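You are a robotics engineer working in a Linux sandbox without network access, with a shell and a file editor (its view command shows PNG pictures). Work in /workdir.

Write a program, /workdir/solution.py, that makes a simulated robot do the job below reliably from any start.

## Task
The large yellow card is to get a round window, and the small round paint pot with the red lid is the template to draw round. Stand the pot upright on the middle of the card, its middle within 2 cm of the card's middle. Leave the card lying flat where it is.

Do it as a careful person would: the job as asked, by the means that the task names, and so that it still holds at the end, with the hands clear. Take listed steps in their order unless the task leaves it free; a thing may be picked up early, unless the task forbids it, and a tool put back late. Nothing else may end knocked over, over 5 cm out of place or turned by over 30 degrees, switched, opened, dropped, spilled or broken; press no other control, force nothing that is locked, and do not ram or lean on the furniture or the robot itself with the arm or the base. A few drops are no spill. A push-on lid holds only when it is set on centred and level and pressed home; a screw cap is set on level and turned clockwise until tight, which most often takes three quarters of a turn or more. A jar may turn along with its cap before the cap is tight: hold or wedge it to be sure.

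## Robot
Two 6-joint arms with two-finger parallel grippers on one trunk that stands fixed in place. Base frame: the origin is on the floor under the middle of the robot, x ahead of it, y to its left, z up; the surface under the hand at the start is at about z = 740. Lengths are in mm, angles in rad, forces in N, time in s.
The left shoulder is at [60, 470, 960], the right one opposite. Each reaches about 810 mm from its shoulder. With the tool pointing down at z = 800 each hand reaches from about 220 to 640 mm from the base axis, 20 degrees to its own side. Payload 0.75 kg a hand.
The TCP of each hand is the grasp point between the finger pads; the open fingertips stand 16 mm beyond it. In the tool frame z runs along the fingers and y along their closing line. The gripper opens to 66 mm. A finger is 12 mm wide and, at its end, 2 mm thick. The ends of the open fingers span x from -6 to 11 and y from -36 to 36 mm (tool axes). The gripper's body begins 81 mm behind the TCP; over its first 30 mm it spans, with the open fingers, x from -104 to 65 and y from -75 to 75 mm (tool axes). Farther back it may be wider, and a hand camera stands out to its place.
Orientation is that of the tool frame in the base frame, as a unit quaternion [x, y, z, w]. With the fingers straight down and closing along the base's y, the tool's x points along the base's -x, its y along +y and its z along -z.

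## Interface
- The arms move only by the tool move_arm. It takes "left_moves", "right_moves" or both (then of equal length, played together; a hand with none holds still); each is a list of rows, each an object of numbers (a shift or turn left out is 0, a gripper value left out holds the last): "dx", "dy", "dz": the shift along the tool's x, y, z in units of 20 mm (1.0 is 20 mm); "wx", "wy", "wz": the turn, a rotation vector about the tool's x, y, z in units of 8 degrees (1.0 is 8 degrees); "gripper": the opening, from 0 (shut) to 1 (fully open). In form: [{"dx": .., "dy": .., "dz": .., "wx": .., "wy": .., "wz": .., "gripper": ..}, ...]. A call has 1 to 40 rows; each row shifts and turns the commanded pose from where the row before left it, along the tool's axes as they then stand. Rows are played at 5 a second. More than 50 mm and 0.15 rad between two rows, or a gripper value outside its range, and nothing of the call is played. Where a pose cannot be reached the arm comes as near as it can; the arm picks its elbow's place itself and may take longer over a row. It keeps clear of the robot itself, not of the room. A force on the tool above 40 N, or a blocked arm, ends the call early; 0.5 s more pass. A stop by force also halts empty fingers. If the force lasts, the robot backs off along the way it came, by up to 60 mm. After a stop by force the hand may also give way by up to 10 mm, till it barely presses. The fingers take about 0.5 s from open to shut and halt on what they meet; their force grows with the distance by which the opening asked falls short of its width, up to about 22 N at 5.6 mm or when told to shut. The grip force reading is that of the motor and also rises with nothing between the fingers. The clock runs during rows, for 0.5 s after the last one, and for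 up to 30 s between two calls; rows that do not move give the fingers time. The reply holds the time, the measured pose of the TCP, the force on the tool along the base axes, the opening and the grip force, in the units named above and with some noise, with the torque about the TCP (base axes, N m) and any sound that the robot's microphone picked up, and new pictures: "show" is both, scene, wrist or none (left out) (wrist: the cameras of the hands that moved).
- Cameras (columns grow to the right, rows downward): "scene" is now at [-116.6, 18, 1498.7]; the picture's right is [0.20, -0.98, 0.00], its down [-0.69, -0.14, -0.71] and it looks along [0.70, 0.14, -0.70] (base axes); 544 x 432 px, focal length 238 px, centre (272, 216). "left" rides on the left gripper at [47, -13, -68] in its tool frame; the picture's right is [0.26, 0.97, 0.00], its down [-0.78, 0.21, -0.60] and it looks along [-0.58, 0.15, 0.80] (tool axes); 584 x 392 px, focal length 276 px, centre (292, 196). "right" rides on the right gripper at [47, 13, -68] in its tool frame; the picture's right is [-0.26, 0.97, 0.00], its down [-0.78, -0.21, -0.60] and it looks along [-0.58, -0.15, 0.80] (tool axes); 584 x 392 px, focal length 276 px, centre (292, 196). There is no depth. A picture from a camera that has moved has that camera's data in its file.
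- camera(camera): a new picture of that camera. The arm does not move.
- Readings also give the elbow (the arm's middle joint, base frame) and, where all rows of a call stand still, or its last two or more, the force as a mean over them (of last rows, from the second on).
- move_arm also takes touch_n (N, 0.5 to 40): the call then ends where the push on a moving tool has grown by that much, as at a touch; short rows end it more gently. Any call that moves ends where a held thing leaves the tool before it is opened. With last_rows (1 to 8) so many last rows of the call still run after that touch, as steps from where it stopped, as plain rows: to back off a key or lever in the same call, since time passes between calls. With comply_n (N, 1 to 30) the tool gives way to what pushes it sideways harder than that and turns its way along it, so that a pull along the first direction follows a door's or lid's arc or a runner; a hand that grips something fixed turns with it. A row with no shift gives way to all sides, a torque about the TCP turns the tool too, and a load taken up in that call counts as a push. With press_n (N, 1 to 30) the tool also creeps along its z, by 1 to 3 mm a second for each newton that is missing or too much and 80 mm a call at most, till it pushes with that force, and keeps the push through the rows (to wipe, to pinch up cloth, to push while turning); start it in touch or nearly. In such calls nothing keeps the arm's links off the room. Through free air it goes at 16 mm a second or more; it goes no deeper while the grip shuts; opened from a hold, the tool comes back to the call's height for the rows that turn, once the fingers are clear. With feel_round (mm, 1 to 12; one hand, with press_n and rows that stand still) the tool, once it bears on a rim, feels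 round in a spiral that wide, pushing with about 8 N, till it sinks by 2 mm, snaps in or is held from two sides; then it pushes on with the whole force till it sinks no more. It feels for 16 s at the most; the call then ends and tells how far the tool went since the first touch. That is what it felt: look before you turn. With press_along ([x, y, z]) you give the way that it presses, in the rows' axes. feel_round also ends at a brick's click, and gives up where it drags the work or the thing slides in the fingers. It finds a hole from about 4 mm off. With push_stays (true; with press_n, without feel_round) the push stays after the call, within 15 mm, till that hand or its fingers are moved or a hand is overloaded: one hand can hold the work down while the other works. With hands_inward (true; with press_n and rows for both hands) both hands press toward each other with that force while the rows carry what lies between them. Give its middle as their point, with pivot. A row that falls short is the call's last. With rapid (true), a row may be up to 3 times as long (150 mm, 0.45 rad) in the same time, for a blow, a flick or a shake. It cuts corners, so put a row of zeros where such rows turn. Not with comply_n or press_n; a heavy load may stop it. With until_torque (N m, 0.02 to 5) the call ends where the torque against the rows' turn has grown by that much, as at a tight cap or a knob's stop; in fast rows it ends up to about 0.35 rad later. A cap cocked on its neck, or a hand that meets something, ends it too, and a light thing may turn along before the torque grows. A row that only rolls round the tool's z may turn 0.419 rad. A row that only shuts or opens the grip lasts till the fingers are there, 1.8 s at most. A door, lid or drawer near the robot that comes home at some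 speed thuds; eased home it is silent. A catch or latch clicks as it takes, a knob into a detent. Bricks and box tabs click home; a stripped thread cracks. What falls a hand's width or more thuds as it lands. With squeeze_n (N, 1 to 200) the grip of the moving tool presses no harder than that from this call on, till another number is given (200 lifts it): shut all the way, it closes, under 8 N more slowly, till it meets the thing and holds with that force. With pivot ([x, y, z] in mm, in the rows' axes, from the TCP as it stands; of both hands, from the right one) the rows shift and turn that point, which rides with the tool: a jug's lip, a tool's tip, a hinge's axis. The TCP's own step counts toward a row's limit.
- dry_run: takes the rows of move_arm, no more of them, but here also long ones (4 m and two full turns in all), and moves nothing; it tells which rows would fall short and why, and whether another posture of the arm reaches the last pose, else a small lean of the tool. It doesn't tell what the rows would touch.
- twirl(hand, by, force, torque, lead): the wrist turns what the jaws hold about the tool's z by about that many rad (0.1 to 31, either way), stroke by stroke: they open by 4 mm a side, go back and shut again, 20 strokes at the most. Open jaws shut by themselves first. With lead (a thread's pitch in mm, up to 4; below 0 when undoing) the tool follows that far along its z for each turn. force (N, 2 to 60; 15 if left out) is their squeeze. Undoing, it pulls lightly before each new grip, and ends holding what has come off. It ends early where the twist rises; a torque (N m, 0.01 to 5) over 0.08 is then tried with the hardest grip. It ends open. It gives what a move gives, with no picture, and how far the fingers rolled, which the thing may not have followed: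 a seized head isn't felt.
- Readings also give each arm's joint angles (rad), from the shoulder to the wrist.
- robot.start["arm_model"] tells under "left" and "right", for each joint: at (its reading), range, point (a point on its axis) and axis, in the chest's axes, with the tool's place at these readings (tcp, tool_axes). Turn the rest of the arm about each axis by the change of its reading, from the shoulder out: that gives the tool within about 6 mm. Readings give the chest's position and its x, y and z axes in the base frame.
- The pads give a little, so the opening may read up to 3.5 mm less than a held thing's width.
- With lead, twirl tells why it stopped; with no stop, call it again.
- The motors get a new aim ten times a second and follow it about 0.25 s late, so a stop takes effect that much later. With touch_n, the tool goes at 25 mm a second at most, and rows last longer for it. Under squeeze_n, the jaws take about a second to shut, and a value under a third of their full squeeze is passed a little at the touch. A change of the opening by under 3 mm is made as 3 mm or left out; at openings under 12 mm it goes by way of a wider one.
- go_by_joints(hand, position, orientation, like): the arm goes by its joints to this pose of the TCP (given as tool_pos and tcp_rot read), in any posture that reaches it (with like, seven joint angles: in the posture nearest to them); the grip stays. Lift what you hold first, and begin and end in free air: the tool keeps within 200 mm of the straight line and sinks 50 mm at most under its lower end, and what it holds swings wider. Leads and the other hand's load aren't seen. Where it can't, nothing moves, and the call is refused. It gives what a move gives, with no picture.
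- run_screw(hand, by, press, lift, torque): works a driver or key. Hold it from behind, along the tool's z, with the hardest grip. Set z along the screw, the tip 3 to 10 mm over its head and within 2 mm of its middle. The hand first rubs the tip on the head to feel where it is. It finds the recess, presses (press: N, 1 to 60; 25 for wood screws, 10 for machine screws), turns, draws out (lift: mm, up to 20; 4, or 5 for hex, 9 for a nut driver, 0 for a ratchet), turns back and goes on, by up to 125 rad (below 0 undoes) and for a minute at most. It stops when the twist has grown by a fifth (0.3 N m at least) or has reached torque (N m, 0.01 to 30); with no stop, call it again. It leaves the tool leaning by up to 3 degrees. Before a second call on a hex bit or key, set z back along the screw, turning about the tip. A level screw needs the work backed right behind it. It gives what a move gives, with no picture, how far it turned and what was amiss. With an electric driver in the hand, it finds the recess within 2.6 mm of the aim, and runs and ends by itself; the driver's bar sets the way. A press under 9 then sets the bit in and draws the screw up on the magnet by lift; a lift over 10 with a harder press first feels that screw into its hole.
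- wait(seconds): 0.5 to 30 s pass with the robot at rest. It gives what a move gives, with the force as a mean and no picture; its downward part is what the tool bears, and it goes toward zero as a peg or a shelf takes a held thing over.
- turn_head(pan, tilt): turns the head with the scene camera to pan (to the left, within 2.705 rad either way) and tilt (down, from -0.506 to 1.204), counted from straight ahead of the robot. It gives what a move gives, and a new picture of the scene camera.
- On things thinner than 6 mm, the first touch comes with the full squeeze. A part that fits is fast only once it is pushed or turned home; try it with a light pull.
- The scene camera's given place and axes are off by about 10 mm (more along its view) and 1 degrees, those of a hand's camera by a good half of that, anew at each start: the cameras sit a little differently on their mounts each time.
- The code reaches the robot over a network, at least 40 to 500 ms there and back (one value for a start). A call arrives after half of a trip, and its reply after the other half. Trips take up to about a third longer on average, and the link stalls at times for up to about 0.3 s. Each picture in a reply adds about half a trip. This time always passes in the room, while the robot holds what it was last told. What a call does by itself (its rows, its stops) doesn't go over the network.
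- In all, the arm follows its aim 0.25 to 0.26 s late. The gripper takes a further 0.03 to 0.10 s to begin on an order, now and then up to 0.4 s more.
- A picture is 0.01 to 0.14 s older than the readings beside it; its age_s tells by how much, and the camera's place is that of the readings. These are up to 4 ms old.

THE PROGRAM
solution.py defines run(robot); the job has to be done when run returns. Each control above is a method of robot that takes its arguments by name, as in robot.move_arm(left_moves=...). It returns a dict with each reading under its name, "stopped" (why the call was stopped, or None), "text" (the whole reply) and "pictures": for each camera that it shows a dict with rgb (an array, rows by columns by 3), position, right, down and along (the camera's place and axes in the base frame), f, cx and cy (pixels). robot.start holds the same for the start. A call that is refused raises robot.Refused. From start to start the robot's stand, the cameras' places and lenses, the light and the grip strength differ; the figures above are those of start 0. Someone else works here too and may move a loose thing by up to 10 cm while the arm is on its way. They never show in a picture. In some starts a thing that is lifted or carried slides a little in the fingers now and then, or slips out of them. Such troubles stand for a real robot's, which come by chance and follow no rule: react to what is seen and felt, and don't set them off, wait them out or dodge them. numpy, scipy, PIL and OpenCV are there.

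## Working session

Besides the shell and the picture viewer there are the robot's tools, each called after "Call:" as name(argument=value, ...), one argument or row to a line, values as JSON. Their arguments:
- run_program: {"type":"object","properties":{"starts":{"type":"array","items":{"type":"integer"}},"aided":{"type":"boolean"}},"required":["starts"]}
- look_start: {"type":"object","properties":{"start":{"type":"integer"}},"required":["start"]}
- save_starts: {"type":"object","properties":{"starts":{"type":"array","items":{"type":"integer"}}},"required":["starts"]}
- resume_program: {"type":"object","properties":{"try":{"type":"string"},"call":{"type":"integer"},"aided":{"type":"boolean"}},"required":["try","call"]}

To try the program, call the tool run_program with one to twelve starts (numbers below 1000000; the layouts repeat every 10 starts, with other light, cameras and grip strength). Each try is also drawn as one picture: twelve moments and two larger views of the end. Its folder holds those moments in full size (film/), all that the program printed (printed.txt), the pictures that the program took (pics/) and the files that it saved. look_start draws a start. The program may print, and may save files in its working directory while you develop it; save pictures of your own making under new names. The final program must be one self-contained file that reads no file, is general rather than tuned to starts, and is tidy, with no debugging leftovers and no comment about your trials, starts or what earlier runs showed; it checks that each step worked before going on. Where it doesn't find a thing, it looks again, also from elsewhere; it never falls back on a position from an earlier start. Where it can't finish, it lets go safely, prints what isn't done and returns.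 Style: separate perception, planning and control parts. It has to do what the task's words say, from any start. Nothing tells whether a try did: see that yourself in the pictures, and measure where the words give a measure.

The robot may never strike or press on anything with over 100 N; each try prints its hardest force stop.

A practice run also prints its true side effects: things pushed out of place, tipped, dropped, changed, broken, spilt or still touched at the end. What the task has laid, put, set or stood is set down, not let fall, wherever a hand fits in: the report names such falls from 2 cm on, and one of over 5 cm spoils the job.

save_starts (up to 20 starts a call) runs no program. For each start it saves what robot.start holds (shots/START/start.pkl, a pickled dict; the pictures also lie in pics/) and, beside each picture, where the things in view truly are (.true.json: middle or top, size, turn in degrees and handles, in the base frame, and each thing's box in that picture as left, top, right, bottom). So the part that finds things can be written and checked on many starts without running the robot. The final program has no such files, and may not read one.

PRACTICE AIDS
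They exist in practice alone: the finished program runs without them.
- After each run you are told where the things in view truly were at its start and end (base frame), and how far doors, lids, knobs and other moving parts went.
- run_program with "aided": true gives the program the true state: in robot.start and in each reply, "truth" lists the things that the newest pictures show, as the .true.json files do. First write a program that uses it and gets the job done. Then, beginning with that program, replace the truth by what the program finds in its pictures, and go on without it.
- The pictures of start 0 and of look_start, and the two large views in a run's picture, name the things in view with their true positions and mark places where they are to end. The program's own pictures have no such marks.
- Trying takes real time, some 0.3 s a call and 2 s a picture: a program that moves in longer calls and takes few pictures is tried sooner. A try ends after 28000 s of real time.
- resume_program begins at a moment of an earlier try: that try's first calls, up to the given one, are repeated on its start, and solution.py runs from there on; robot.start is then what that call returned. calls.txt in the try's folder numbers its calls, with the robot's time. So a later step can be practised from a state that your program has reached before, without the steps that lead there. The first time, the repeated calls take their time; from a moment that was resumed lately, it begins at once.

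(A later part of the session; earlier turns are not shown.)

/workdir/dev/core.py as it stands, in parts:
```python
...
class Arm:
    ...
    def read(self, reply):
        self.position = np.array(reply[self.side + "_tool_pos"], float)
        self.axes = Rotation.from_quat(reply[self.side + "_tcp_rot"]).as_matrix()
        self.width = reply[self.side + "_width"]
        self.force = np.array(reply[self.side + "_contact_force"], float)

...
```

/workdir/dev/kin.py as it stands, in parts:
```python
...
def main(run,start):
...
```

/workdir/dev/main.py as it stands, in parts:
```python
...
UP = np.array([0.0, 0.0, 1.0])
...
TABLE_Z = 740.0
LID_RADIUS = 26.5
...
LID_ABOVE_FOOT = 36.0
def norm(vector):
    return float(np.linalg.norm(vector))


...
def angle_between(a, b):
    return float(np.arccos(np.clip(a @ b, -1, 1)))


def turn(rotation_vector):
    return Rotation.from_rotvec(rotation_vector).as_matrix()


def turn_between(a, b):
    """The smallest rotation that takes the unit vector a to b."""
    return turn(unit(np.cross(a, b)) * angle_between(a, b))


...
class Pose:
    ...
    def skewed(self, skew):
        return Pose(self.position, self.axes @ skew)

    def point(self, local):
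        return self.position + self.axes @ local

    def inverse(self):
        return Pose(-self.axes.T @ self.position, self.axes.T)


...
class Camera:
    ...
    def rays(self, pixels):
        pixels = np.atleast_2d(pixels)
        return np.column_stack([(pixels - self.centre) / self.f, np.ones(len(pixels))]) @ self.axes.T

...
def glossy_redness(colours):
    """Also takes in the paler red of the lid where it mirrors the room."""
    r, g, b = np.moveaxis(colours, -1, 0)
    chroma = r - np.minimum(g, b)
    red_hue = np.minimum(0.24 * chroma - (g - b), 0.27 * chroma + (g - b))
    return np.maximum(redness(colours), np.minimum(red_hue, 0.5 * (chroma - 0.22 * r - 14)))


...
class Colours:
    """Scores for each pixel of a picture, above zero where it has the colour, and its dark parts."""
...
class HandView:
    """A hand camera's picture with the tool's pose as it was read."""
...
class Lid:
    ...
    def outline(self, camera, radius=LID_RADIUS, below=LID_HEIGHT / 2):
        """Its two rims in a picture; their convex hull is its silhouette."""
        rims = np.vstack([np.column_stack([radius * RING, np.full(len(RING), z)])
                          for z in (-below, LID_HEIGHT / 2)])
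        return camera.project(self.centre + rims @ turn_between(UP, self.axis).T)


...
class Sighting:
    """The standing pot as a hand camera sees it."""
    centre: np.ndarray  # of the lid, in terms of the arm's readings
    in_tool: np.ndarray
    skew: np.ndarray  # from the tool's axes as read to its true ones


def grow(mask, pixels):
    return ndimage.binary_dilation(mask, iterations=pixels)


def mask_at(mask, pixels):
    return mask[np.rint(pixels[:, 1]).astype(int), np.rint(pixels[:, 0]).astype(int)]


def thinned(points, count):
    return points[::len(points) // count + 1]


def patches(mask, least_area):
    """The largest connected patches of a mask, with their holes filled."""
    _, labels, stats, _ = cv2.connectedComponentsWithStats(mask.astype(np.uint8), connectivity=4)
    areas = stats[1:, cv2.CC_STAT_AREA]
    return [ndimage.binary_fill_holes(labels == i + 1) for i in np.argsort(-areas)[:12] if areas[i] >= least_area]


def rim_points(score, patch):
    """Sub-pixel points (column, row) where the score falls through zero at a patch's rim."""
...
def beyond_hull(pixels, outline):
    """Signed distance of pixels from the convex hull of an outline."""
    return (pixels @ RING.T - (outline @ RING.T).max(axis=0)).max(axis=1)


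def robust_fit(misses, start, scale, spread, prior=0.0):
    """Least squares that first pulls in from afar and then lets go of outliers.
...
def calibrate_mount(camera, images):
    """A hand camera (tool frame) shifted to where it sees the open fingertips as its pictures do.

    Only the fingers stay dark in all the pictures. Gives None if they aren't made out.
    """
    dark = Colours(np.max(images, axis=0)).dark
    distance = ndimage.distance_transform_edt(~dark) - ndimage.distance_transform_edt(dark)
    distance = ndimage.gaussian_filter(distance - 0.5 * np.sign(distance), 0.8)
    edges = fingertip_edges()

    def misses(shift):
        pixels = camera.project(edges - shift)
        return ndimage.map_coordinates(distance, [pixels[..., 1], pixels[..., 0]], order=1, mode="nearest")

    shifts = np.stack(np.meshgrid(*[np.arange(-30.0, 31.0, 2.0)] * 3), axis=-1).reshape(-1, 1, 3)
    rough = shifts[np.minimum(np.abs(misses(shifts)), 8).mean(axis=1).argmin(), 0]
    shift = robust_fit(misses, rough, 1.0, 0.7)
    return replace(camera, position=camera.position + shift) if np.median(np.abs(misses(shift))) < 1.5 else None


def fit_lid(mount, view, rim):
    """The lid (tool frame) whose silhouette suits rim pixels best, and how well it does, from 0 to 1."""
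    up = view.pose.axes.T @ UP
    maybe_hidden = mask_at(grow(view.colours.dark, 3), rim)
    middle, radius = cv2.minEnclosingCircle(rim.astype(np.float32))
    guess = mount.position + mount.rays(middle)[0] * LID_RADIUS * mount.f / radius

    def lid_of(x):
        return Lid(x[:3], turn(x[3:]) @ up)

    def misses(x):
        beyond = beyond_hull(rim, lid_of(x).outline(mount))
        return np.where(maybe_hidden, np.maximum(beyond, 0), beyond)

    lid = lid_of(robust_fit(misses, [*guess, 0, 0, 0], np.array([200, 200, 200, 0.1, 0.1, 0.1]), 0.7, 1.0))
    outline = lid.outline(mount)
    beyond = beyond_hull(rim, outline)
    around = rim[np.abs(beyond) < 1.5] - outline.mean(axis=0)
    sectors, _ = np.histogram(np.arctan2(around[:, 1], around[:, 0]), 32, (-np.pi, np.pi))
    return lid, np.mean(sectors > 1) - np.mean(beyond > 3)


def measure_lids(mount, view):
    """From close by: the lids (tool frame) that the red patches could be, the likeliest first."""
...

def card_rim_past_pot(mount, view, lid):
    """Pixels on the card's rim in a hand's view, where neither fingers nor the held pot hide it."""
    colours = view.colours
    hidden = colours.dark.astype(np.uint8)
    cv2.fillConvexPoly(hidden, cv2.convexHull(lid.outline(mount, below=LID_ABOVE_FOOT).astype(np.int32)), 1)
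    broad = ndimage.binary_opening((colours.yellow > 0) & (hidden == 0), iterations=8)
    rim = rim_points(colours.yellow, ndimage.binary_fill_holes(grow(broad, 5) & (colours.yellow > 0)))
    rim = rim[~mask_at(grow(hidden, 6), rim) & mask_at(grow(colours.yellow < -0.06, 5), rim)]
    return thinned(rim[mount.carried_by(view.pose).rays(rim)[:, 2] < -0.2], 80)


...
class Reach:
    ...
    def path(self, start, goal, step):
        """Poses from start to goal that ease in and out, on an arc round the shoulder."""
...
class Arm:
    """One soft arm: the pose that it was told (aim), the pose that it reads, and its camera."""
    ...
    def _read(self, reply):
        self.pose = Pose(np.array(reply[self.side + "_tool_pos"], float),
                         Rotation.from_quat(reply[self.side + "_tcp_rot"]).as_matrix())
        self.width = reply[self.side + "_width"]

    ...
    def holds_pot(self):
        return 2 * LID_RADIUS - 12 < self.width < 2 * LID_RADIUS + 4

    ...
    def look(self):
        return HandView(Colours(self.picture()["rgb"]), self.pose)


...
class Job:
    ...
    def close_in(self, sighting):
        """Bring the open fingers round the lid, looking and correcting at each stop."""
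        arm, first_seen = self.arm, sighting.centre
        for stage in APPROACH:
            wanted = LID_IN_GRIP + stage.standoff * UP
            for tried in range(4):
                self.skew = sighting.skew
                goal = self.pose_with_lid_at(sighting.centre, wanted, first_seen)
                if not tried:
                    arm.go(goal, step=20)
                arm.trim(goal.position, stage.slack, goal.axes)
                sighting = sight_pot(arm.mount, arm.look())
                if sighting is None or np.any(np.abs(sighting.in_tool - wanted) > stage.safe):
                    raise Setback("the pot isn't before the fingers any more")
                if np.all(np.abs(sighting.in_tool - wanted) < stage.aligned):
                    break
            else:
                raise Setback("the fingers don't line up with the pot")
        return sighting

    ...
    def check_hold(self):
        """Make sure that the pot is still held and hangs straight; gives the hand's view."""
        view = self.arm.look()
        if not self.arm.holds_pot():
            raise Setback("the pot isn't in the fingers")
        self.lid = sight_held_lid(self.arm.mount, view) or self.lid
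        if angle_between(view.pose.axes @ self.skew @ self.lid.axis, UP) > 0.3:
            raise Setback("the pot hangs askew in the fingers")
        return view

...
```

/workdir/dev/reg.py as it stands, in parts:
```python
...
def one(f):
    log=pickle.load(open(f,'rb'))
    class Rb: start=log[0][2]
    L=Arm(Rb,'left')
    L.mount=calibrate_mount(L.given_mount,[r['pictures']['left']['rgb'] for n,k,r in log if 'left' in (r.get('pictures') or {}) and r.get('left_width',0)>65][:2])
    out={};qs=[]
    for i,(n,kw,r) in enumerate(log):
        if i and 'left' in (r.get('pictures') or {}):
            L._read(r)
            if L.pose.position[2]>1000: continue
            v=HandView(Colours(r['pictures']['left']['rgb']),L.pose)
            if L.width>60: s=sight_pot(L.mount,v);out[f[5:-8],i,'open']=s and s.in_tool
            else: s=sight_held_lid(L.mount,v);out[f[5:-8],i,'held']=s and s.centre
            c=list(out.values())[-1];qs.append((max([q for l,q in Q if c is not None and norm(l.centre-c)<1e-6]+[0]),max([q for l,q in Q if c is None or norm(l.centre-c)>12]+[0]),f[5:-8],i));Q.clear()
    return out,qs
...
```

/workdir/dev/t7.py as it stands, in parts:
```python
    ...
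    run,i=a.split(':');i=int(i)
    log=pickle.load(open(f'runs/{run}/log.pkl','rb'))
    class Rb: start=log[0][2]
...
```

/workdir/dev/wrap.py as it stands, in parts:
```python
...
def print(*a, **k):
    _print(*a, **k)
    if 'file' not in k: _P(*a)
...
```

View /workdir/dev/z.png

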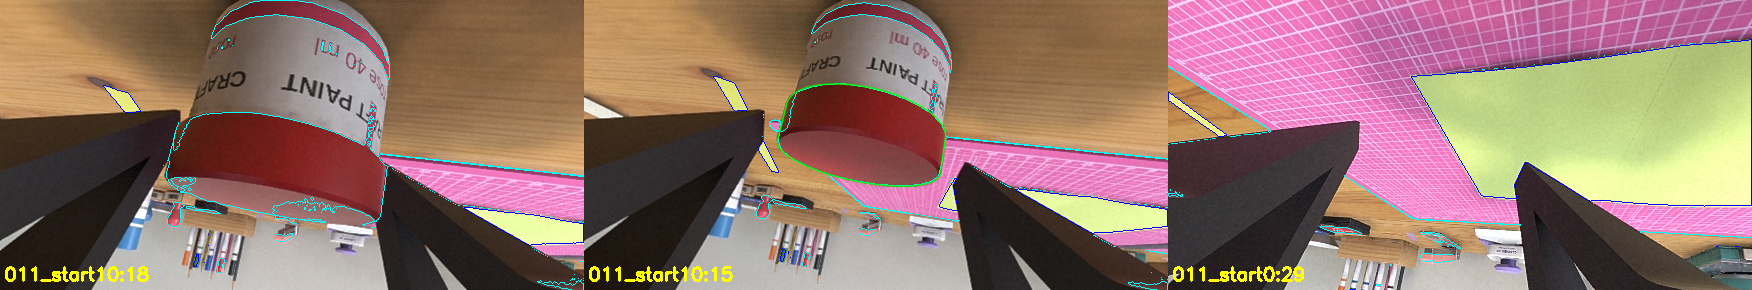

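```bash
cd /workdir && cat > dev/t8.py <<'E'
import sys,pickle
sys.path.insert(0,'dev')
import main
from main import *
np.set_printoptions(precision=2,suppress=True,linewidth=200)
ims=[]
for a in sys.argv[1:]:
    run,i=a.split(':');i=int(i)
    log=pickle.load(open(f'runs/{run}/log.pkl','rb'))
    class Rb: start=log[0][2]
    L=Arm(Rb,'left')
    L.mount=calibrate_mount(L.given_mount,[r['pictures']['left']['rgb'] for n,k,r in log if 'left' in (r.get('pictures') or {}) and r.get('left_width',0)>65][:2])
    r=log[i][2];L._read(r);rgb=r['pictures']['left']['rgb'];col=Colours(rgb);v=HandView(col,L.pose)
    f=main.fit_lid
    def g(m,vv,rim):
        lid,q=f(m,vv,rim);print(a,lid.centre,np.degrees(L.pose.axes@lid.axis),round(q,2),len(rim))
        im=cv2.resize(np.ascontiguousarray(rgb[:,:,::-1]),None,fx=2,fy=2)
        for p in rim: cv2.circle(im,tuple(int(2*x+1) for x in p),2,(255,255,0),-1)
        cv2.polylines(im,[cv2.convexHull(np.rint((lid.outline(L.mount)*2+.5)*8).astype(np.int32))],True,(0,255,0),1,cv2.LINE_AA,3)
        cv2.putText(im,'%.2f'%q,(300,500),0,0.8,(0,255,255),2)
        ims.append(im[:520,260:900]);return lid,q
    main.fit_lid=g
    measure_lids(L.mount,v);main.fit_lid=f
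while len(ims)%3: ims.append(ims[0]*0)
cv2.imwrite('dev/z.png',np.vstack([np.hstack(ims[r:r+3]) for r in range(0,len(ims),3)]))
E
python3 dev/t8.py 011_start10:18
```

```text
011_start10:18 [ 7.69 -2.6  -7.15] [11.18  0.88 56.19] 0.23 162
011_start10:18 [21.17 -2.86 15.01] [ 7.53  3.97 56.66] 0.22 165
011_start10:18 [ 7.78 -1.98 -5.86] [12.08 -0.81 56.  ] 0.39 181
011_start10:18 [ 19.29  -3.71 -47.32] [-4.   -5.13 56.92] -0.19 177
011_start10:18 [ 5.71 -2.62 -9.31] [ 4.61  2.41 57.06] 0.48 163
011_start10:18 [20.27 -1.28 16.75] [ 3.38  2.55 57.14] 0.25 166
011_start10:18 [-31.03 139.29  21.16] [-0.03 -1.32 57.28] 0.28 130
```

View /workdir/dev/z.png

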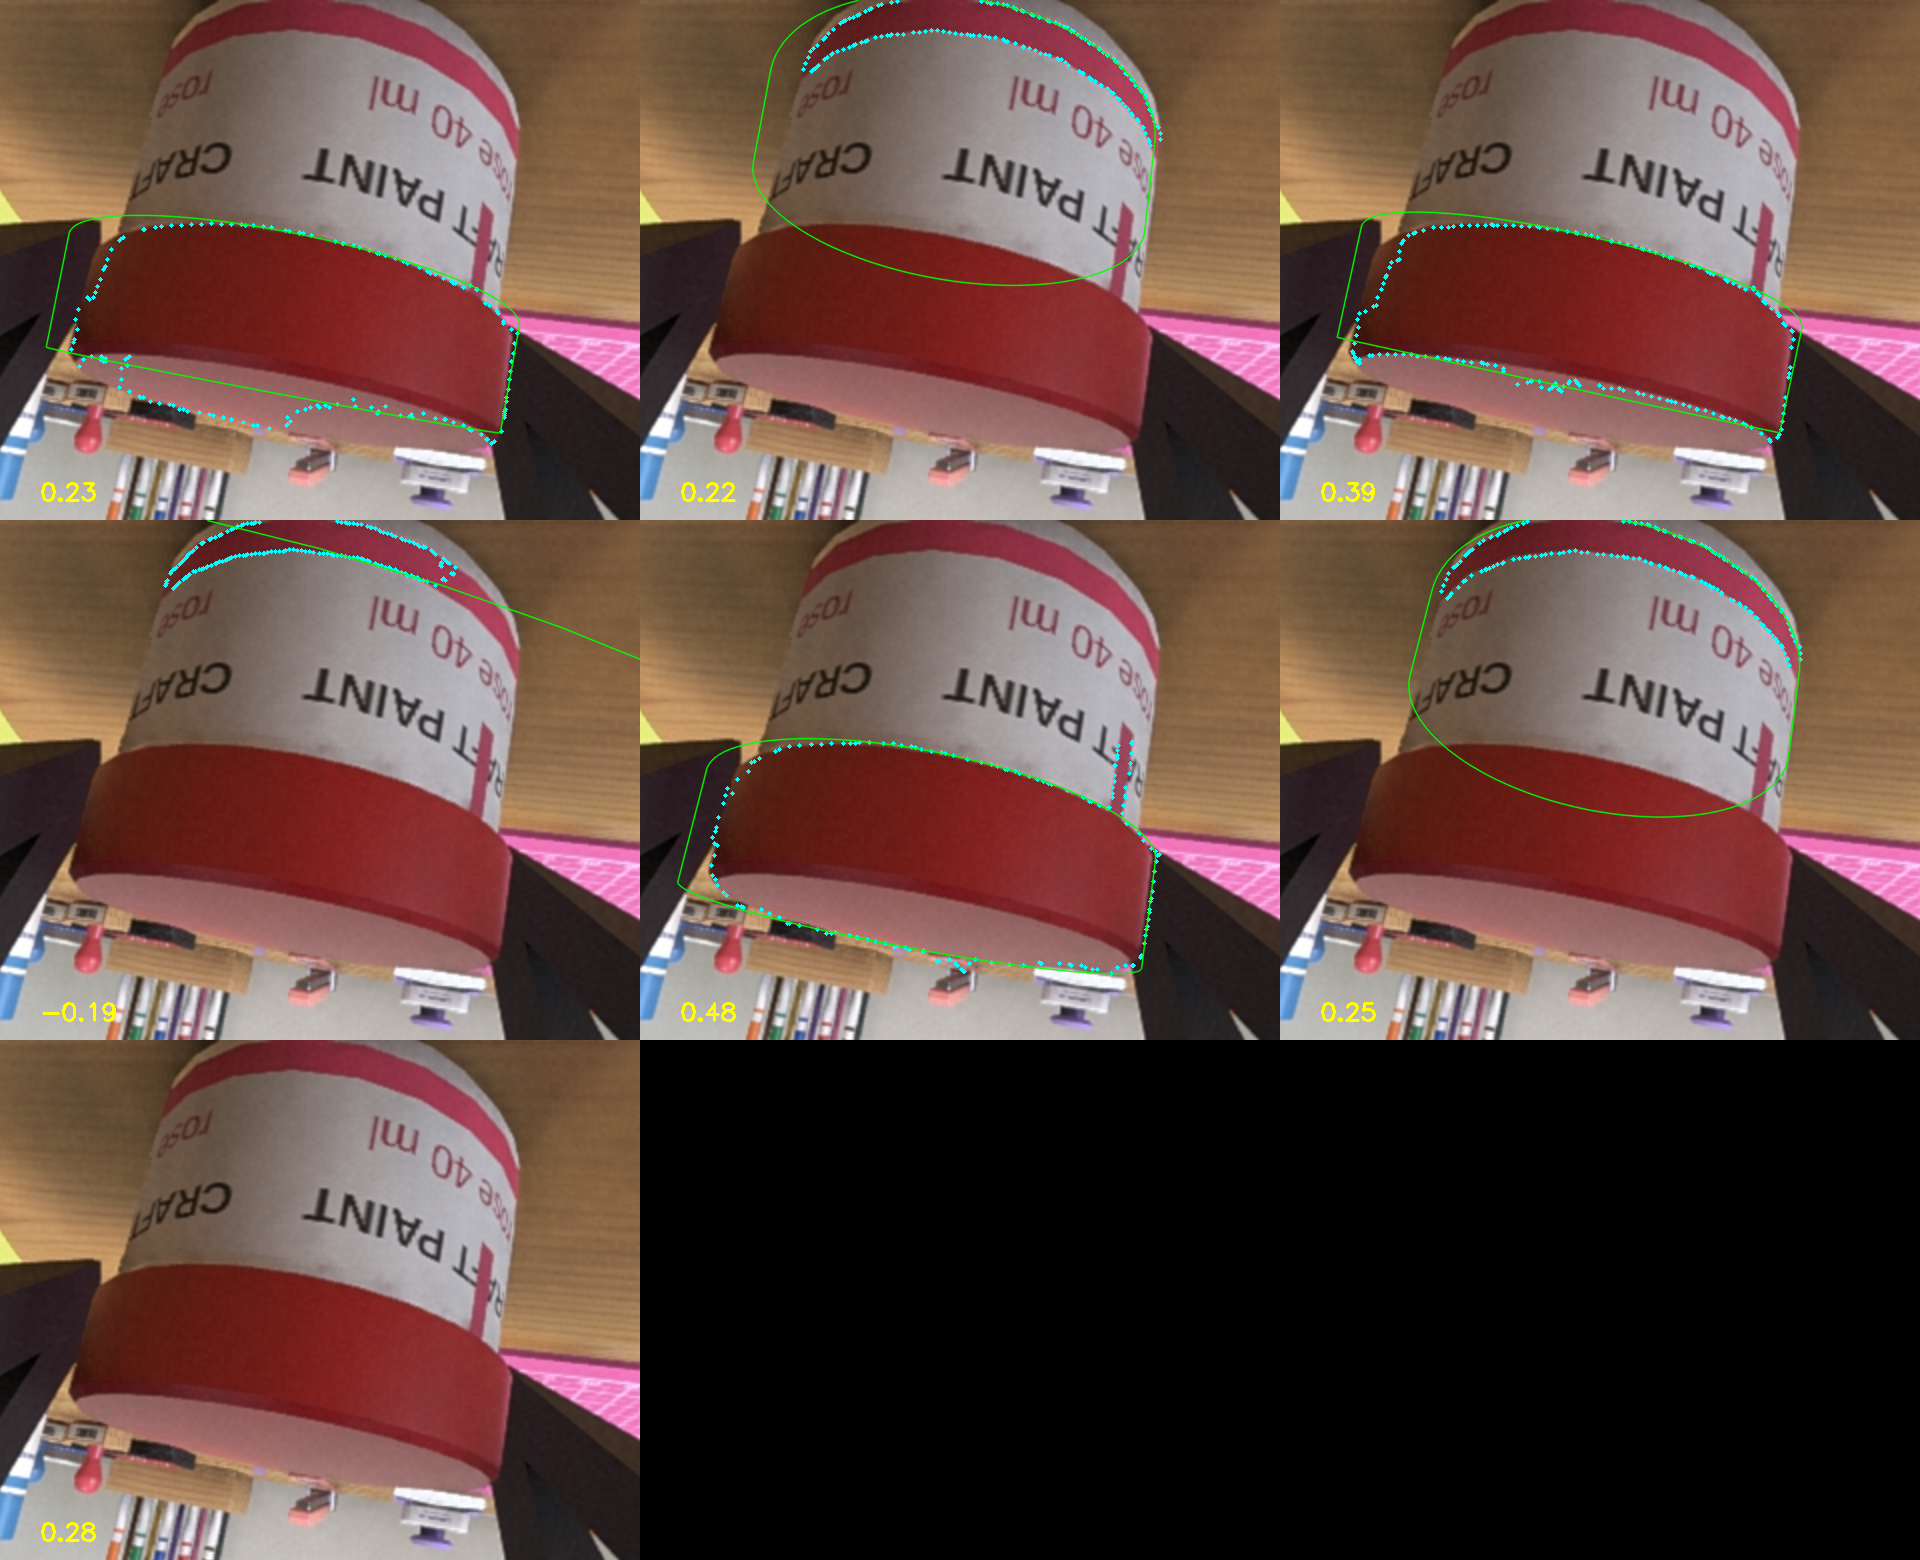

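```bash
cd /workdir && cat > dev/cardmove.py <<'E'
import sys,glob,pickle,numpy as np
np.set_printoptions(precision=1,suppress=True,linewidth=200)
for d in sorted(sum([glob.glob(f'runs/{a}*') for a in sys.argv[1:]],[])):
    log=pickle.load(open(d+'/log.pkl','rb'));last=None;out=[]
    for i,(n,k,r) in enumerate(log):
        if r.get('pictures'):
            c=[o for o in r.get('truth') or [] if 'card' in o['name'] and max(o['size'])>180 and max(o['size'])<220]
            if c:
                p=np.array(c[0].get('centre',c[0].get('top')))
                if last is not None and np.abs(p-last).max()>0.4: out.append((i,p-last))
                last=p
    print(d,out)
E
python3 dev/cardmove.py 007 008 010 011; cat runs/011_start5/trace.txt | cut -c1-200
```

```text
=== pot (45, 30)
   #1 move_arm t=3.0 l [299.4, 369.9, 1026.7] F [12.7, -5.9, 6.6] w 66.0 
   #2 move_arm t=6.1 r [300.2, -368.4, 1026.5] F [11.6, 5.3, 3.0] w 66.0 
   #3 turn_head t=7.4 l [299.0, 370.3, 1026.3] F [9.2, -3.7, 4.4] w 66.0 
find_pot [355.5 -25.9 776. ] truth ([380.0, -40.0, 776.0], 0)
find_card [562.3 113.3 740. ] [197.1 146.5] truth ([380.0, -40.0, 776.0], 0)
   #4 move_arm t=11.7 l [315.0, 47.3, 908.3] F [-8.1, 13.8, 0.0] w 66.0 
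   #5 move_arm t=12.6 l [315.1, 46.9, 908.6] F [-7.2, 12.6, 0.3] w 66.0 
calibrate_mount [-5.   4.6 15.3] truth ([380.0, -40.0, 776.0], 0)
sight_pot [-43.6  14.6 170.8] base [384.5 -41.  771.7] skew [ 0.2 -2.8 -0.1] truth ([380.0, -40.0, 776.0], 0)
   #6 move_arm t=15.8 l [364.5, -16.4, 829.8] F [-10.4, 16.0, 2.6] w 66.0 
   #7 move_arm t=16.7 l [368.2, -15.4, 830.0] F [-11.2, 16.1, 2.5] w 66.0 
   #8 move_arm t=17.6 l [368.8, -15.2, 830.0] F [-9.3, 14.0, 3.1] w 66.0 
sight_pot [ 1.4 -0.6 64.6] base [383.4 -39.1 771.7] skew [-0.2 -2.2  0.1] truth ([380.0, -40.0, 776.0], 0)
   #9 move_arm t=19.1 l [374.1, -22.1, 809.4] F [-10.3, 16.4, 3.5] w 66.0 
   #10 move_arm t=20.1 l [374.6, -22.9, 808.5] F [-10.0, 16.1, 3.9] w 66.0 
   #11 move_arm t=21.0 l [373.0, -24.2, 808.8] F [-6.9, 10.3, 3.3] w 66.0 
   #12 move_arm t=21.9 l [373.0, -24.4, 808.9] F [-6.2, 10.5, 2.4] w 66.0 
sight_pot [ 0.5  1.  41.2] base [383.8 -39.  771.9] skew [-0.4 -2.3  0.2] truth ([380.0, -40.0, 776.0], 0)
   #13 move_arm t=23.3 l [377.8, -31.6, 790.9] F [-11.2, 16.6, 4.9] w 66.0 
   #14 move_arm t=24.3 l [378.1, -32.0, 790.3] F [-10.4, 16.6, 4.8] w 66.0 
sight_pot [ 0.1  1.  20. ] base [383.8 -38.8 772.3] skew [-0.5 -1.8  0.2] truth ([380.0, -40.0, 776.0], 0)
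   #15 move_arm t=25.9 l [384.0, -40.5, 771.4] F [-11.3, 16.9, 5.7] w 66.0 
   #16 move_arm t=26.8 l [384.3, -40.8, 771.2] F [-10.3, 16.1, 5.7] w 66.0 
sight_pot [ 1.4  0.5 -3.1] base [383.3 -38.3 773.3] skew [-0.4 -2.3  0.2] truth ([380.0, -40.0, 776.0], 0)
   #17 move_arm t=28.8 l [384.8, -41.8, 771.5] F [-9.7, 15.6, 3.3] w 49.2 
   #18 move_arm t=29.7 l [384.9, -41.9, 771.5] F [-9.7, 14.7, 3.1] w 49.2 
sight_held_lid [ 2.1  0.5 -3.4] axis [ 1.7 -2. ] truth ([381.0, -41.0, 776.0], 0)
   #19 move_arm t=31.9 l [382.7, -37.5, 782.9] F [1.8, -4.8, -9.2] w 49.2 
   #20 move_arm t=33.0 l [382.2, -36.7, 798.0] F [-2.7, 3.5, -9.0] w 49.2 
   #21 move_arm t=33.9 l [382.4, -36.9, 798.8] F [-1.3, 1.9, -9.4] w 49.2 
sight_held_lid [ 2.   0.4 -3.3] axis [ 2.7 -3.7] truth ([378.0, -36.0, 803.0], 2)
   #22 move_arm t=36.0 l [429.9, -10.0, 801.7] F [13.3, -18.4, -6.6] w 49.2 
   #23 move_arm t=36.9 l [430.2, -9.9, 802.0] F [12.9, -17.7, -6.8] w 49.2 
sight_held_lid [ 2.   0.4 -3.3] axis [ 1.4 -1.4] truth ([426.0, -9.0, 807.0], 1)
   #24 move_arm t=38.1 l [430.0, -11.0, 803.2] F [-4.6, 6.0, -7.1] w 49.2 
   #25 move_arm t=39.2 l [432.1, -15.1, 805.8] F [2.4, -0.9, 0.8] w 49.2 
   #26 move_arm t=40.2 l [432.1, -15.2, 805.8] F [1.4, -1.0, 0.5] w 49.2 
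sight_held_lid [ 1.9  0.4 -3.1] axis [ 0.6 -0. ] truth ([427.0, -14.0, 811.0], 2)
   #27 move_arm t=41.4 l [432.6, -16.1, 806.0] F [-1.3, 2.0, 3.1] w 49.2 
   #28 move_arm t=42.4 l [433.5, -17.3, 807.0] F [-0.7, 0.3, 3.9] w 49.2 
   #29 move_arm t=43.3 l [433.4, -16.8, 802.6] F [-2.1, 4.9, 4.4] w 49.2 
   #30 move_arm t=44.2 l [432.8, -17.0, 797.6] F [-4.7, 7.9, 4.1] w 49.2 
   #31 move_arm t=45.1 l [433.9, -18.1, 797.1] F [2.2, -0.3, 4.6] w 49.2 
   #32 move_arm t=46.0 l [434.0, -18.2, 794.1] F [1.2, -2.9, 2.4] w 49.2 
   #33 move_arm t=46.9 l [433.3, -17.5, 788.6] F [-2.3, 3.6, 5.1] w 49.2 
   #34 move_arm t=47.9 l [432.7, -17.4, 784.3] F [-3.7, 6.6, 4.6] w 49.2 
   #35 move_arm t=48.8 l [433.4, -18.2, 782.9] F [2.3, -1.1, 4.9] w 49.2 
   #36 move_arm t=49.7 l [433.2, -18.0, 779.4] F [-1.3, 0.9, 4.9] w 49.2 
   #37 move_arm t=50.6 l [432.8, -17.6, 775.2] F [-4.1, 4.6, 5.2] w 49.2 
   #38 move_arm t=51.7 l [433.1, -18.0, 773.3] F [-5.2, 7.3, 6.5] w 49.2 
   #39 move_arm t=52.6 l [434.0, -19.1, 773.1] F [-8.2, 12.9, 10.7] w 49.2 
   #40 move_arm t=53.5 l [434.6, -20.2, 773.4] F [-9.7, 11.9, 12.7] w 49.2 
   #41 move_arm t=54.4 l [434.7, -20.4, 773.4] F [0.6, -0.9, 4.3] w 49.2 
   #42 move_arm t=56.2 l [434.4, -20.5, 773.3] F [2.4, -4.5, 0.2] w 66.0 
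   #43 move_arm t=58.5 l [433.8, -19.2, 831.7] F [-1.5, 2.4, -9.3] w 66.0 
   #44 move_arm t=60.4 l [386.5, 43.0, 909.9] F [11.3, -16.1, -3.4] w 66.0 
   #45 move_arm t=61.3 l [385.9, 43.9, 910.2] F [12.2, -15.3, -2.5] w 66.0 
sight_pot [-13.3  -1.1 159.8] base [428.2 -19.7 769.2] skew [ 1.6 -0.7 -0.7] truth ([429.0, -20.0, 777.0], 3)
=== staged
   #46 move_arm t=65.7 l [299.9, 368.9, 1027.2] F [12.1, -6.4, 3.3] w 66.0 
   #47 turn_head t=66.8 l [299.6, 369.1, 1027.0] F [11.8, -5.5, 2.3] w 66.0 
find_pot [402.7  -5.8 776. ] truth ([429.0, -20.0, 777.0], 3)
find_card [562.3 113.2 740. ] [197.1 146.6] truth ([429.0, -20.0, 777.0], 3)
   #48 move_arm t=71.2 l [315.4, 46.1, 905.9] F [-7.4, 14.4, 0.5] w 66.0 
   #49 move_arm t=72.0 l [315.5, 45.7, 906.0] F [-6.7, 13.3, 0.5] w 66.0 
sight_pot [-52.3  68.3 171.8] base [428.8 -20.1 765.4] skew [ 2.1 -0.8 -0.9] truth ([429.0, -20.0, 777.0], 3)
Setback: the hand's camera doesn't see the pot standing where it was.
   #50 move_arm t=73.3 l [315.7, 45.2, 906.4] F [-7.0, 12.0, 0.6] w 66.0 
   #51 move_arm t=77.5 l [300.8, 368.3, 1019.7] F [12.2, -5.9, 2.6] w 66.0 
   #52 turn_head t=78.6 l [300.6, 368.5, 1019.5] F [11.1, -5.2, 2.5] w 66.0 
find_pot [402.7  -5.8 776. ] truth ([429.0, -20.0, 777.0], 3)
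find_card [562.3 113.2 740. ] [197.1 146.5] truth ([429.0, -20.0, 777.0], 3)
   #53 move_arm t=82.7 l [355.8, 61.8, 908.8] F [-9.2, 12.8, 0.3] w 66.0 
   #54 move_arm t=83.6 l [355.9, 61.5, 909.0] F [-9.0, 13.3, 0.2] w 66.0 
sight_pot [-46.5  14.9 171.6] base [427.9 -20.  767.6] skew [ 1.7 -0.4 -0.7] truth ([429.0, -20.0, 777.0], 3)
find_pot [402.9  -5.7 776. ] truth ([429.0, -20.0, 777.0], 3)
   #56 move_arm t=86.9 l [410.8, 1.8, 826.0] F [-11.2, 14.8, 3.8] w 66.0 
   #57 move_arm t=87.8 l [413.2, 2.4, 826.2] F [-7.0, 8.5, 3.1] w 66.0 
   #58 move_arm t=88.7 l [413.6, 2.4, 826.3] F [-9.4, 10.5, 3.5] w 66.0 
sight_pot [-0.9  2.2 61.3] base [430.5 -19.7 771.6] skew [ 1.8 -0.3 -0.9] truth ([429.0, -20.0, 777.0], 3)
   #59 move_arm t=90.2 l [419.7, -5.4, 808.6] F [-11.8, 15.1, 3.8] w 66.0 
   #60 move_arm t=91.2 l [420.2, -5.9, 808.4] F [-12.1, 14.8, 3.4] w 66.0 
sight_pot [-0.1  1.8 40.1] base [431.2 -19.5 772.2] skew [ 1.7 -0.1 -0.8] truth ([429.0, -20.0, 777.0], 3)
   #61 move_arm t=92.8 l [426.4, -13.1, 789.6] F [-13.0, 15.6, 4.8] w 66.0 
   #62 move_arm t=93.7 l [427.1, -13.5, 789.4] F [-11.4, 14.1, 4.9] w 66.0 
sight_pot [-0.   1.3 17.9] base [432.4 -19.3 773.2] skew [ 1.6  0.2 -0.8] truth ([429.0, -20.0, 777.0], 3)
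   #63 move_arm t=95.2 l [433.6, -21.2, 774.0] F [-14.2, 16.8, 4.4] w 66.0 
   #64 move_arm t=96.1 l [435.3, -23.1, 771.1] F [-15.2, 18.6, 4.4] w 66.0 
   #65 move_arm t=97.0 l [435.5, -23.2, 771.2] F [-13.7, 16.9, 4.5] w 66.0 
sight_pot [ 3.  -0.2 -5.3] base [432.6 -19.1 774.6] skew [ 2.  -0.8 -1. ] truth ([429.0, -20.0, 777.0], 3)
   #66 move_arm t=99.1 l [436.2, -23.4, 771.3] F [-7.7, 8.7, 5.5] w 48.8 
   #67 move_arm t=100.0 l [436.4, -23.4, 771.3] F [-4.1, 4.8, 5.7] w 48.8 
sight_held_lid [ 3.2  0.4 -5.5] axis [-1.6 -2. ] truth ([431.0, -20.0, 777.0], 3)
   #68 move_arm t=102.2 l [433.2, -19.6, 780.7] F [3.6, -5.3, -9.8] w 48.8 
   #69 move_arm t=103.3 l [432.4, -18.5, 797.6] F [-1.9, 3.0, -9.9] w 48.8 
   #70 move_arm t=104.2 l [432.5, -19.0, 798.8] F [-0.5, 1.0, -9.1] w 48.8 
sight_held_lid [ 3.1  0.4 -5.4] axis [-0.4 -3.5] truth ([427.0, -16.0, 805.0], 3)
   #71 move_arm t=106.8 l [498.5, 29.6, 801.7] F [-16.5, 16.1, 2.5] w 48.8 
   #72 move_arm t=107.7 l [499.0, 29.9, 801.8] F [-12.4, 12.3, 1.9] w 48.8 
sight_held_lid [ 3.2  0.3 -5.6] axis [-0.8 -2.4] truth ([493.0, 33.0, 808.0], 3)
   #73 move_arm t=110.7 l [585.9, 100.8, 798.9] F [-23.1, 15.2, 2.1] w 48.8 
   #74 move_arm t=111.6 l [586.1, 100.8, 798.9] F [-22.2, 14.7, 2.3] w 48.8 
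sight_held_lid [ 3.2  0.4 -5.5] axis [-0.2 -2.1] truth ([580.0, 104.0, 805.0], 3)
measure_card [600.   97.4 738. ] [199.  146.6] moved [12.4 -1.6 -0.6] card-lid [ 17.8  -7.  -64.4] truth ([580.0, 104.0, 805.0], 3)
   #75 move_arm t=113.2 l [605.7, 93.2, 799.5] F [-25.9, 17.4, 1.3] w 48.8 
   #76 move_arm t=114.2 l [605.8, 93.6, 786.3] F [-19.3, 13.4, 3.5] w 48.8 
   #77 move_arm t=115.1 l [606.2, 93.4, 786.3] F [-17.7, 11.8, 4.5] w 48.8 
sight_held_lid [ 3.2  0.4 -5.4] axis [ 0.1 -2.1] truth ([600.0, 96.0, 793.0], 3)
   #78 move_arm t=116.3 l [607.0, 92.4, 786.6] F [-3.7, 2.2, 4.2] w 48.8 
   #79 move_arm t=117.2 l [607.6, 92.3, 784.0] F [7.7, -4.0, 3.4] w 48.8 
   #80 move_arm t=118.1 l [607.1, 92.1, 782.4] F [7.1, -4.4, 3.3] w 48.8 
   #81 move_arm t=119.0 l [606.8, 92.3, 778.1] F [6.5, -4.8, 4.3] w 48.8 
   #82 move_arm t=119.9 l [606.3, 92.7, 773.2] F [-4.7, 4.3, 4.2] w 48.8 
   #83 move_arm t=120.8 l [606.7, 92.4, 773.0] F [-22.0, 16.1, 8.6] w 48.8 
   #84 move_arm t=121.7 l [608.8, 90.7, 773.0] F [-14.1, 9.8, 8.7] w 48.8 
   #85 move_arm t=122.7 l [608.7, 90.8, 772.9] F [-10.5, 6.4, 4.3] w 48.8 
   #86 move_arm t=124.9 l [608.5, 90.8, 772.9] F [4.5, -2.3, 0.0] w 65.6 
   #87 move_arm t=127.2 l [606.9, 90.7, 825.9] F [-4.0, 2.2, -8.8] w 65.6 
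   #88 move_arm t=129.1 l [541.5, 137.8, 912.3] F [20.0, -12.5, -2.8] w 65.6 
   #89 move_arm t=130.0 l [541.0, 138.2, 911.9] F [18.3, -12.8, -2.1] w 65.6 
sight_pot [-12.6   2.2 164.4] base [610.3  96.  768.4] skew [-1.3 -2.1  0.6] truth ([602.0, 94.0, 779.0], 0)
   #90 move_arm t=133.9 l [303.0, 371.9, 1026.8] F [12.1, -4.9, 4.3] w 65.6 
   #91 turn_head t=135.1 l [302.6, 372.2, 1026.6] F [11.5, -6.5, 3.1] w 65.6 
find_pot [570.5 110.5 776. ] truth None
find_card [563.6 111.9 740. ] [197.4 146. ] truth None
Done: the pot stands upright on the card, 7 mm from its middle.Traceback (most recent call last):
  File "/workdir/dev/cardmove.py", line 7, in <module>
    c=[o for o in r.get('truth') or [] if 'card' in o['name'] and max(o['size'])>180 and max(o['size'])<220]
                                                                      ~^^^^^^^^
KeyError: 'size'
```

```bash
cd /workdir && python3 - <<'E'
import pickle
log=pickle.load(open('runs/011_start5/log.pkl','rb'))
for o in log[0][2]['truth']: print({k:v for k,v in o.items() if k!='box'})
E
```

```text
{'name': 'paint pot', 'centre': [380.0, -40.0, 760.0], 'size': [48.0, 48.0, 40.0], 'yaw': -90.0, 'tilt': 0, 'foot_top_z': [740.0, 780.0]}
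{'name': 'perforated card', 'centre': [593.0, 96.0, 744.0], 'corners': [[672.0, 193.0, 742.0], [522.0, 199.0, 742.0], [514.0, 0.0, 742.0], [664.0, -6.0, 742.0]], 'top_z': 745.0, 'own_corners': [[522.0, 199.0, 742.0], [514.0, 0.0, 742.0], [664.0, -6.0, 742.0], [672.0, 193.0, 742.0]], 'lies_open': 1.0}
{'name': 'paint pot lid', 'centre': [380.0, -40.0, 776.0], 'size': [53.0, 53.0, 12.0], 'yaw': -90.0, 'tilt': 0, 'foot_top_z': [770.0, 782.0]}
{'name': 'paper strip', 'centre': [500.0, -164.0, 740.0], 'corners': [[599.0, -201.0, 740.0], [406.0, -119.0, 740.0], [402.0, -128.0, 740.0], [595.0, -210.0, 740.0]], 'top_z': 740.0, 'own_corners': [[402.0, -128.0, 740.0], [595.0, -210.0, 740.0], [599.0, -201.0, 740.0], [406.0, -119.0, 740.0]], 'lies_open': 1.0}
{'name': 'paper folding stick', 'centre': [485.0, -275.0, 743.0], 'size': [150.0, 25.0, 7.0], 'yaw': -4.0, 'tilt': 3, 'foot_top_z': [739.0, 748.0]}
{'name': 'glue stick cap', 'centre': [605.0, -265.0, 816.0], 'size': [24.0, 24.0, 27.0], 'yaw': -90.0, 'tilt': 0, 'foot_top_z': [802.0, 829.0]}
{'name': 'glue stick', 'centre': [605.0, -265.0, 778.0], 'size': [23.0, 23.0, 77.0], 'yaw': -90.0, 'tilt': 0, 'foot_top_z': [740.0, 817.0]}
{'name': 'wooden gift tag', 'centre': [465.0, -400.0, 741.0], 'size': [80.0, 45.0, 3.0], 'yaw': -96.0, 'tilt': 0, 'foot_top_z': [740.0, 743.0]}
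{'name': 'eraser', 'centre': [600.0, -340.0, 745.0], 'size': [50.0, 20.0, 11.0], 'yaw': -22.0, 'tilt': 0, 'foot_top_z': [740.0, 751.0]}
{'name': 'cutting mat', 'centre': [600.0, 100.0, 741.0], 'size': [450.0, 310.0, 2.0], 'yaw': -90.0, 'tilt': 0, 'foot_top_z': [740.0, 742.0]}
{'name': 'thanks stamp', 'centre': [705.0, -278.0, 768.0], 'size': [46.0, 24.0, 56.0], 'yaw': -71.0, 'tilt': 0, 'foot_top_z': [740.0, 796.0]}
{'name': 'wooden gift tag', 'centre': [460.0, -495.0, 741.0], 'size': [80.0, 45.0, 3.0], 'yaw': -85.0, 'tilt': 0, 'foot_top_z': [740.0, 743.0]}
{'name': 'wooden plaque', 'centre': [590.0, -465.0, 743.0], 'size': [100.0, 65.0, 6.0], 'yaw': -86.0, 'tilt': 0, 'foot_top_z': [740.0, 746.0]}
{'name': 'steel ruler', 'centre': [601.0, 271.0, 742.0], 'size': [335.0, 25.0, 1.0], 'yaw': 179.0, 'tilt': 0, 'foot_top_z': [742.0, 743.0]}
{'name': 'for you stamp', 'centre': [728.0, -347.0, 768.0], 'size': [46.0, 24.0, 56.0], 'yaw': -114.0, 'tilt': 0, 'foot_top_z': [740.0, 796.0]}
```

```bash
cd /workdir && sed -i "s/c=\[o for o in r.get('truth') or \[\] if .*/c=[o for o in r.get('truth') or [] if o['name']=='perforated card']/" dev/cardmove.py && python3 dev/cardmove.py 007 008 010 011
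```

```text
runs/007_start0 [(42, array([ 0.,  0., -1.]))]
runs/007_start1 [(37, array([ 1.,  0., -1.]))]
runs/007_start2 [(39, array([ 0.,  0., -1.]))]
runs/008_start10 [(42, array([ 0.,  0., -1.]))]
runs/008_start11 [(38, array([ 0.,  0., -1.]))]
runs/008_start12 [(41, array([ 2., -1., -1.]))]
runs/008_start3 [(43, array([ 0.,  0., -1.]))]
runs/008_start4 [(39, array([ 1.,  0., -1.]))]
runs/008_start5 [(41, array([ 1., -1., -1.]))]
runs/008_start6 [(41, array([ 2., -1., -1.]))]
runs/008_start7 [(37, array([ 0.,  0., -1.]))]
runs/008_start8 [(37, array([ 1., -1., -1.]))]
runs/008_start9 [(38, array([ 0.,  0., -1.]))]
runs/010_start0 [(59, array([ 5., -2., -1.])), (69, array([ 4., -2.,  0.]))]
runs/010_start1 [(84, array([ 0.,  0., -1.]))]
runs/010_start2 [(81, array([ 0.,  0., -1.]))]
runs/010_start3 [(45, array([ 0.,  0., -1.]))]
runs/010_start4 [(61, array([ 3.,  1., -1.])), (79, array([-4.,  1.,  1.])), (95, array([ 3., -1., -1.]))]
runs/010_start6 [(49, array([ 0.,  0., -1.]))]
runs/011_start0 [(47, array([4., 5., 0.])), (89, array([ 0., -1., -1.]))]
runs/011_start10 []
runs/011_start4 [(52, array([-1., -1., -1.])), (69, array([5., 2., 0.])), (89, array([0., 0., 1.])), (106, array([ 2., -1., -1.]))]
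runs/011_start5 [(89, array([ 2., -1., -1.]))]
runs/011_start6 [(45, array([ 0.,  0., -1.])), (66, array([-2.,  1.,  1.])), (91, array([ 0.,  0., -1.]))]
```

```bash
cd /workdir && cp dev/main.py dev/main_v5.py && python3 - <<'E'
s=open('dev/main.py').read()
a=s.index('def fit_lid(');b=s.index('def card_rim_past_pot')
new='''def fit_lid(mount, view, rim, expected):
    """The lid (tool frame) whose silhouette suits rim pixels best, and how well it does, from 0 to 1.

    The fit keeps near the expected lid, if one is given.
    """
    if expected is None:
        middle, radius = cv2.minEnclosingCircle(rim.astype(np.float32))
        guess = Lid(mount.position + mount.rays(middle)[0] * LID_RADIUS * mount.f / radius, view.pose.axes.T @ UP)
        doubt = np.repeat([200, 0.1], 3)
    else:
        guess, doubt = expected, np.repeat([0.3, 0.003], 3)
    maybe_hidden = mask_at(grow(view.colours.dark, 3), rim)

    def lid_of(x):
        return Lid(x[:3], turn(x[3:]) @ guess.axis)

    def misses(x):
        beyond = beyond_hull(rim, lid_of(x).outline(mount))
        return np.where(maybe_hidden, np.maximum(beyond, 0), beyond)

    lid = lid_of(robust_fit(misses, [*guess.centre, 0, 0, 0], doubt, 0.7, prior=1.0))
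    outline = lid.outline(mount)
    beyond = beyond_hull(rim, outline)
    around = rim[np.abs(beyond) < 1.5] - outline.mean(axis=0)
    sectors, _ = np.histogram(np.arctan2(around[:, 1], around[:, 0]), 32, (-np.pi, np.pi))
    return lid, np.mean(sectors > 1) - np.mean(beyond > 3)


def measure_lids(mount, view, expected=None):
    """From close by: the lids (tool frame) that the red patches could be, the likeliest first."""
    fits = []
    glossy_red = glossy_redness(view.colours.image)
    for red in (glossy_red, glossy_red - 3, glossy_red + 3):
        for patch in patches(ndimage.binary_opening(red > 0, iterations=3), 900)[:3]:
            rim = thinned(rim_points(red, patch | grow(patch, 2) & (red > 0)), 200)
            if len(rim) >= 80:
                fits += [fit_lid(mount, view, rim, guess) for guess in ([None, expected] if expected else [None])]
        if any(match > 0.7 for _, match in fits):
            break
    return [lid for lid, match in sorted(fits, key=lambda fit: -fit[1]) if match > 0.5]


def sight_pot(mount, view, before=None):
    """The pot standing upright on the table before a hand, or None. Its axis shows the tool's true tilt."""
    axes = view.pose.axes
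    for lid in measure_lids(mount, view, before and before.lid_seen_from(view.pose)):
        skew = turn_between(lid.axis, axes.T @ UP)
        centre = view.pose.skewed(skew).point(lid.centre)
        if angle_between(axes @ lid.axis, UP) < 0.25 and abs(centre[2] - TABLE_Z - LID_ABOVE_FOOT) < 28:
            return Sighting(centre, lid.centre, skew)
    return None


def sight_held_lid(mount, view, before):
    """The lid between the fingers (tool frame), or None."""
    return next((lid for lid in measure_lids(mount, view, before) if norm(lid.centre) < 30), None)


'''
s=s[:a]+new+s[b:]
s=s.replace('''    skew: np.ndarray  # from the tool's axes as read to its true ones
''','''    skew: np.ndarray  # from the tool's axes as read to its true ones

    def lid_seen_from(self, pose):
        """The lid in the frame of the tool, once that reads this pose."""
        to_tool = pose.skewed(self.skew).inverse()
        return Lid(to_tool.point(self.centre), to_tool.axes @ UP)
''')
s=s.replace("sighting = sight_pot(arm.mount, arm.look())","sighting = sight_pot(arm.mount, arm.look(), sighting)")
s=s.replace("self.lid = sight_held_lid(self.arm.mount, view) or self.lid","self.lid = sight_held_lid(self.arm.mount, view, self.lid) or self.lid")
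s=s.replace("return 2 * LID_RADIUS - 12 < self.width < 2 * LID_RADIUS + 4","return 2 * LID_RADIUS - 12 < self.width < 2 * LID_RADIUS + 1")
open('dev/main.py','w').write(s)
E
cat > dev/reg2.py <<'E'
# offline regression with tracking
import sys,pickle,glob,os
os.environ['OMP_NUM_THREADS']='1';os.environ['OPENBLAS_NUM_THREADS']='1'
sys.path.insert(0,'dev')
import main
from main import *
from multiprocessing import Pool
np.set_printoptions(precision=1,suppress=True,linewidth=200)
MODE=sys.argv[1]
if MODE[0]=='m':
    _g=main.glossy_redness;main.glossy_redness=lambda c:_g(c)-float(MODE[1:])
Q=[];_f=main.fit_lid
def ff(*a):
    r=_f(*a);Q.append((*r,a[3] is not None));return r
main.fit_lid=ff
def one(f):
    log=pickle.load(open(f,'rb'))
    class Rb: start=log[0][2]
    L=Arm(Rb,'left')
    L.mount=calibrate_mount(L.given_mount,[r['pictures']['left']['rgb'] for n,k,r in log if 'left' in (r.get('pictures') or {}) and r.get('left_width',0)>65][:2])
    out={};qs=[];s=None;lid=None
    for i,(n,kw,r) in enumerate(log):
        if i and 'left' in (r.get('pictures') or {}):
            L._read(r)
            if L.pose.position[2]>1000: continue
            v=HandView(Colours(r['pictures']['left']['rgb']),L.pose)
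            if L.width>60:
                if L.pose.position[2]>870: s=None
                e=s and s.lid_seen_from(L.pose)
                s=sight_pot(L.mount,v,s);c=s and s.in_tool;out[f[5:-8],i,'open']=c
                if s: lid=Lid(s.in_tool*[1,0,1],(L.pose.axes@s.skew).T@UP)
            elif L.holds_pot():
                e=lid
                l=sight_held_lid(L.mount,v,lid);c=l and l.centre;out[f[5:-8],i,'held']=c;lid=l or lid
            else: continue
            qs.append((max([q for l,q,t in Q if c is not None and norm(l.centre-c)<1e-6]+[0]),max([q for l,q,t in Q if c is None or norm(l.centre-c)>12]+[0]),f[5:-8],i,any(t for l,q,t in Q if c is not None and norm(l.centre-c)<1e-6),None if e is None or c is None else norm(c-e.centre)));Q.clear()
    return out,qs
if __name__=='__main__':
    res={};QS=[]
    for o,qs in Pool(os.cpu_count()).map(one,sorted(sum([glob.glob(f'runs/{a}*/log.pkl') for a in sys.argv[2:]],[]))): res.update(o);QS+=qs
    pickle.dump(res,open(f'dev/reg_{MODE}.pkl','wb'))
    print(len(res),'None:',[k for k in res if res[k] is None][:30],sum(v is None for v in res.values()),'tracked chosen',sum(q[4] for q in QS))
    base=pickle.load(open('dev/reg_base.pkl','rb'))
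    print('differ:',[(k,res[k]-base[k]) for k in res if k in base and res[k] is not None and base[k] is not None and norm(res[k]-base[k])>3][:25])
    print('worst true',[(round(float(q[0]),2),*q[2:5]) for q in sorted(QS,key=lambda q:q[0])[:10]]);print('best false',[(round(float(q[1]),2),*q[2:4]) for q in sorted(QS,key=lambda q:-q[1])[:8]])
    d=np.array([q[5] for q in QS if q[5] is not None]);print('pred err pct',np.percentile(d,[50,75,90,99]))
E
sed -i 's/def g(m,vv,rim):/def g(m,vv,rim,e):/; s/lid,q=f(m,vv,rim)/lid,q=f(m,vv,rim,e)/' dev/t8.py
time python3 dev/reg2.py new 007 008 009 010 011
```

```text
517 None: [('011_start0', 47, 'open'), ('011_start4', 69, 'open')] 2 tracked chosen 110
differ: [(('007_start0', 29, 'held'), array([-1.4,  1.6,  4. ]))]
worst true [(0.0, '011_start0', 47, False), (0.0, '011_start4', 69, False), (0.54, '010_start2', 69, True), (0.54, '010_start2', 67, True), (0.57, '010_start2', 26, False), (0.62, '009_start909', 22, False), (0.62, '010_start2', 21, True), (0.63, '010_start2', 63, True), (0.63, '009_start1010', 28, True), (0.65, '011_start0', 74, False)]
best false [(0.44, '010_start0', 48), (0.44, '011_start4', 69), (0.43, '010_start2', 55), (0.43, '010_start2', 65), (0.42, '009_start2021', 19), (0.41, '010_start1', 23), (0.41, '009_start1010', 19), (0.41, '009_start1010', 21)]
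pred err pct [ 0.8  1.4  3.7 13.6]
real	0m54.352s
user	1m43.102s
sys	0m2.037s
```

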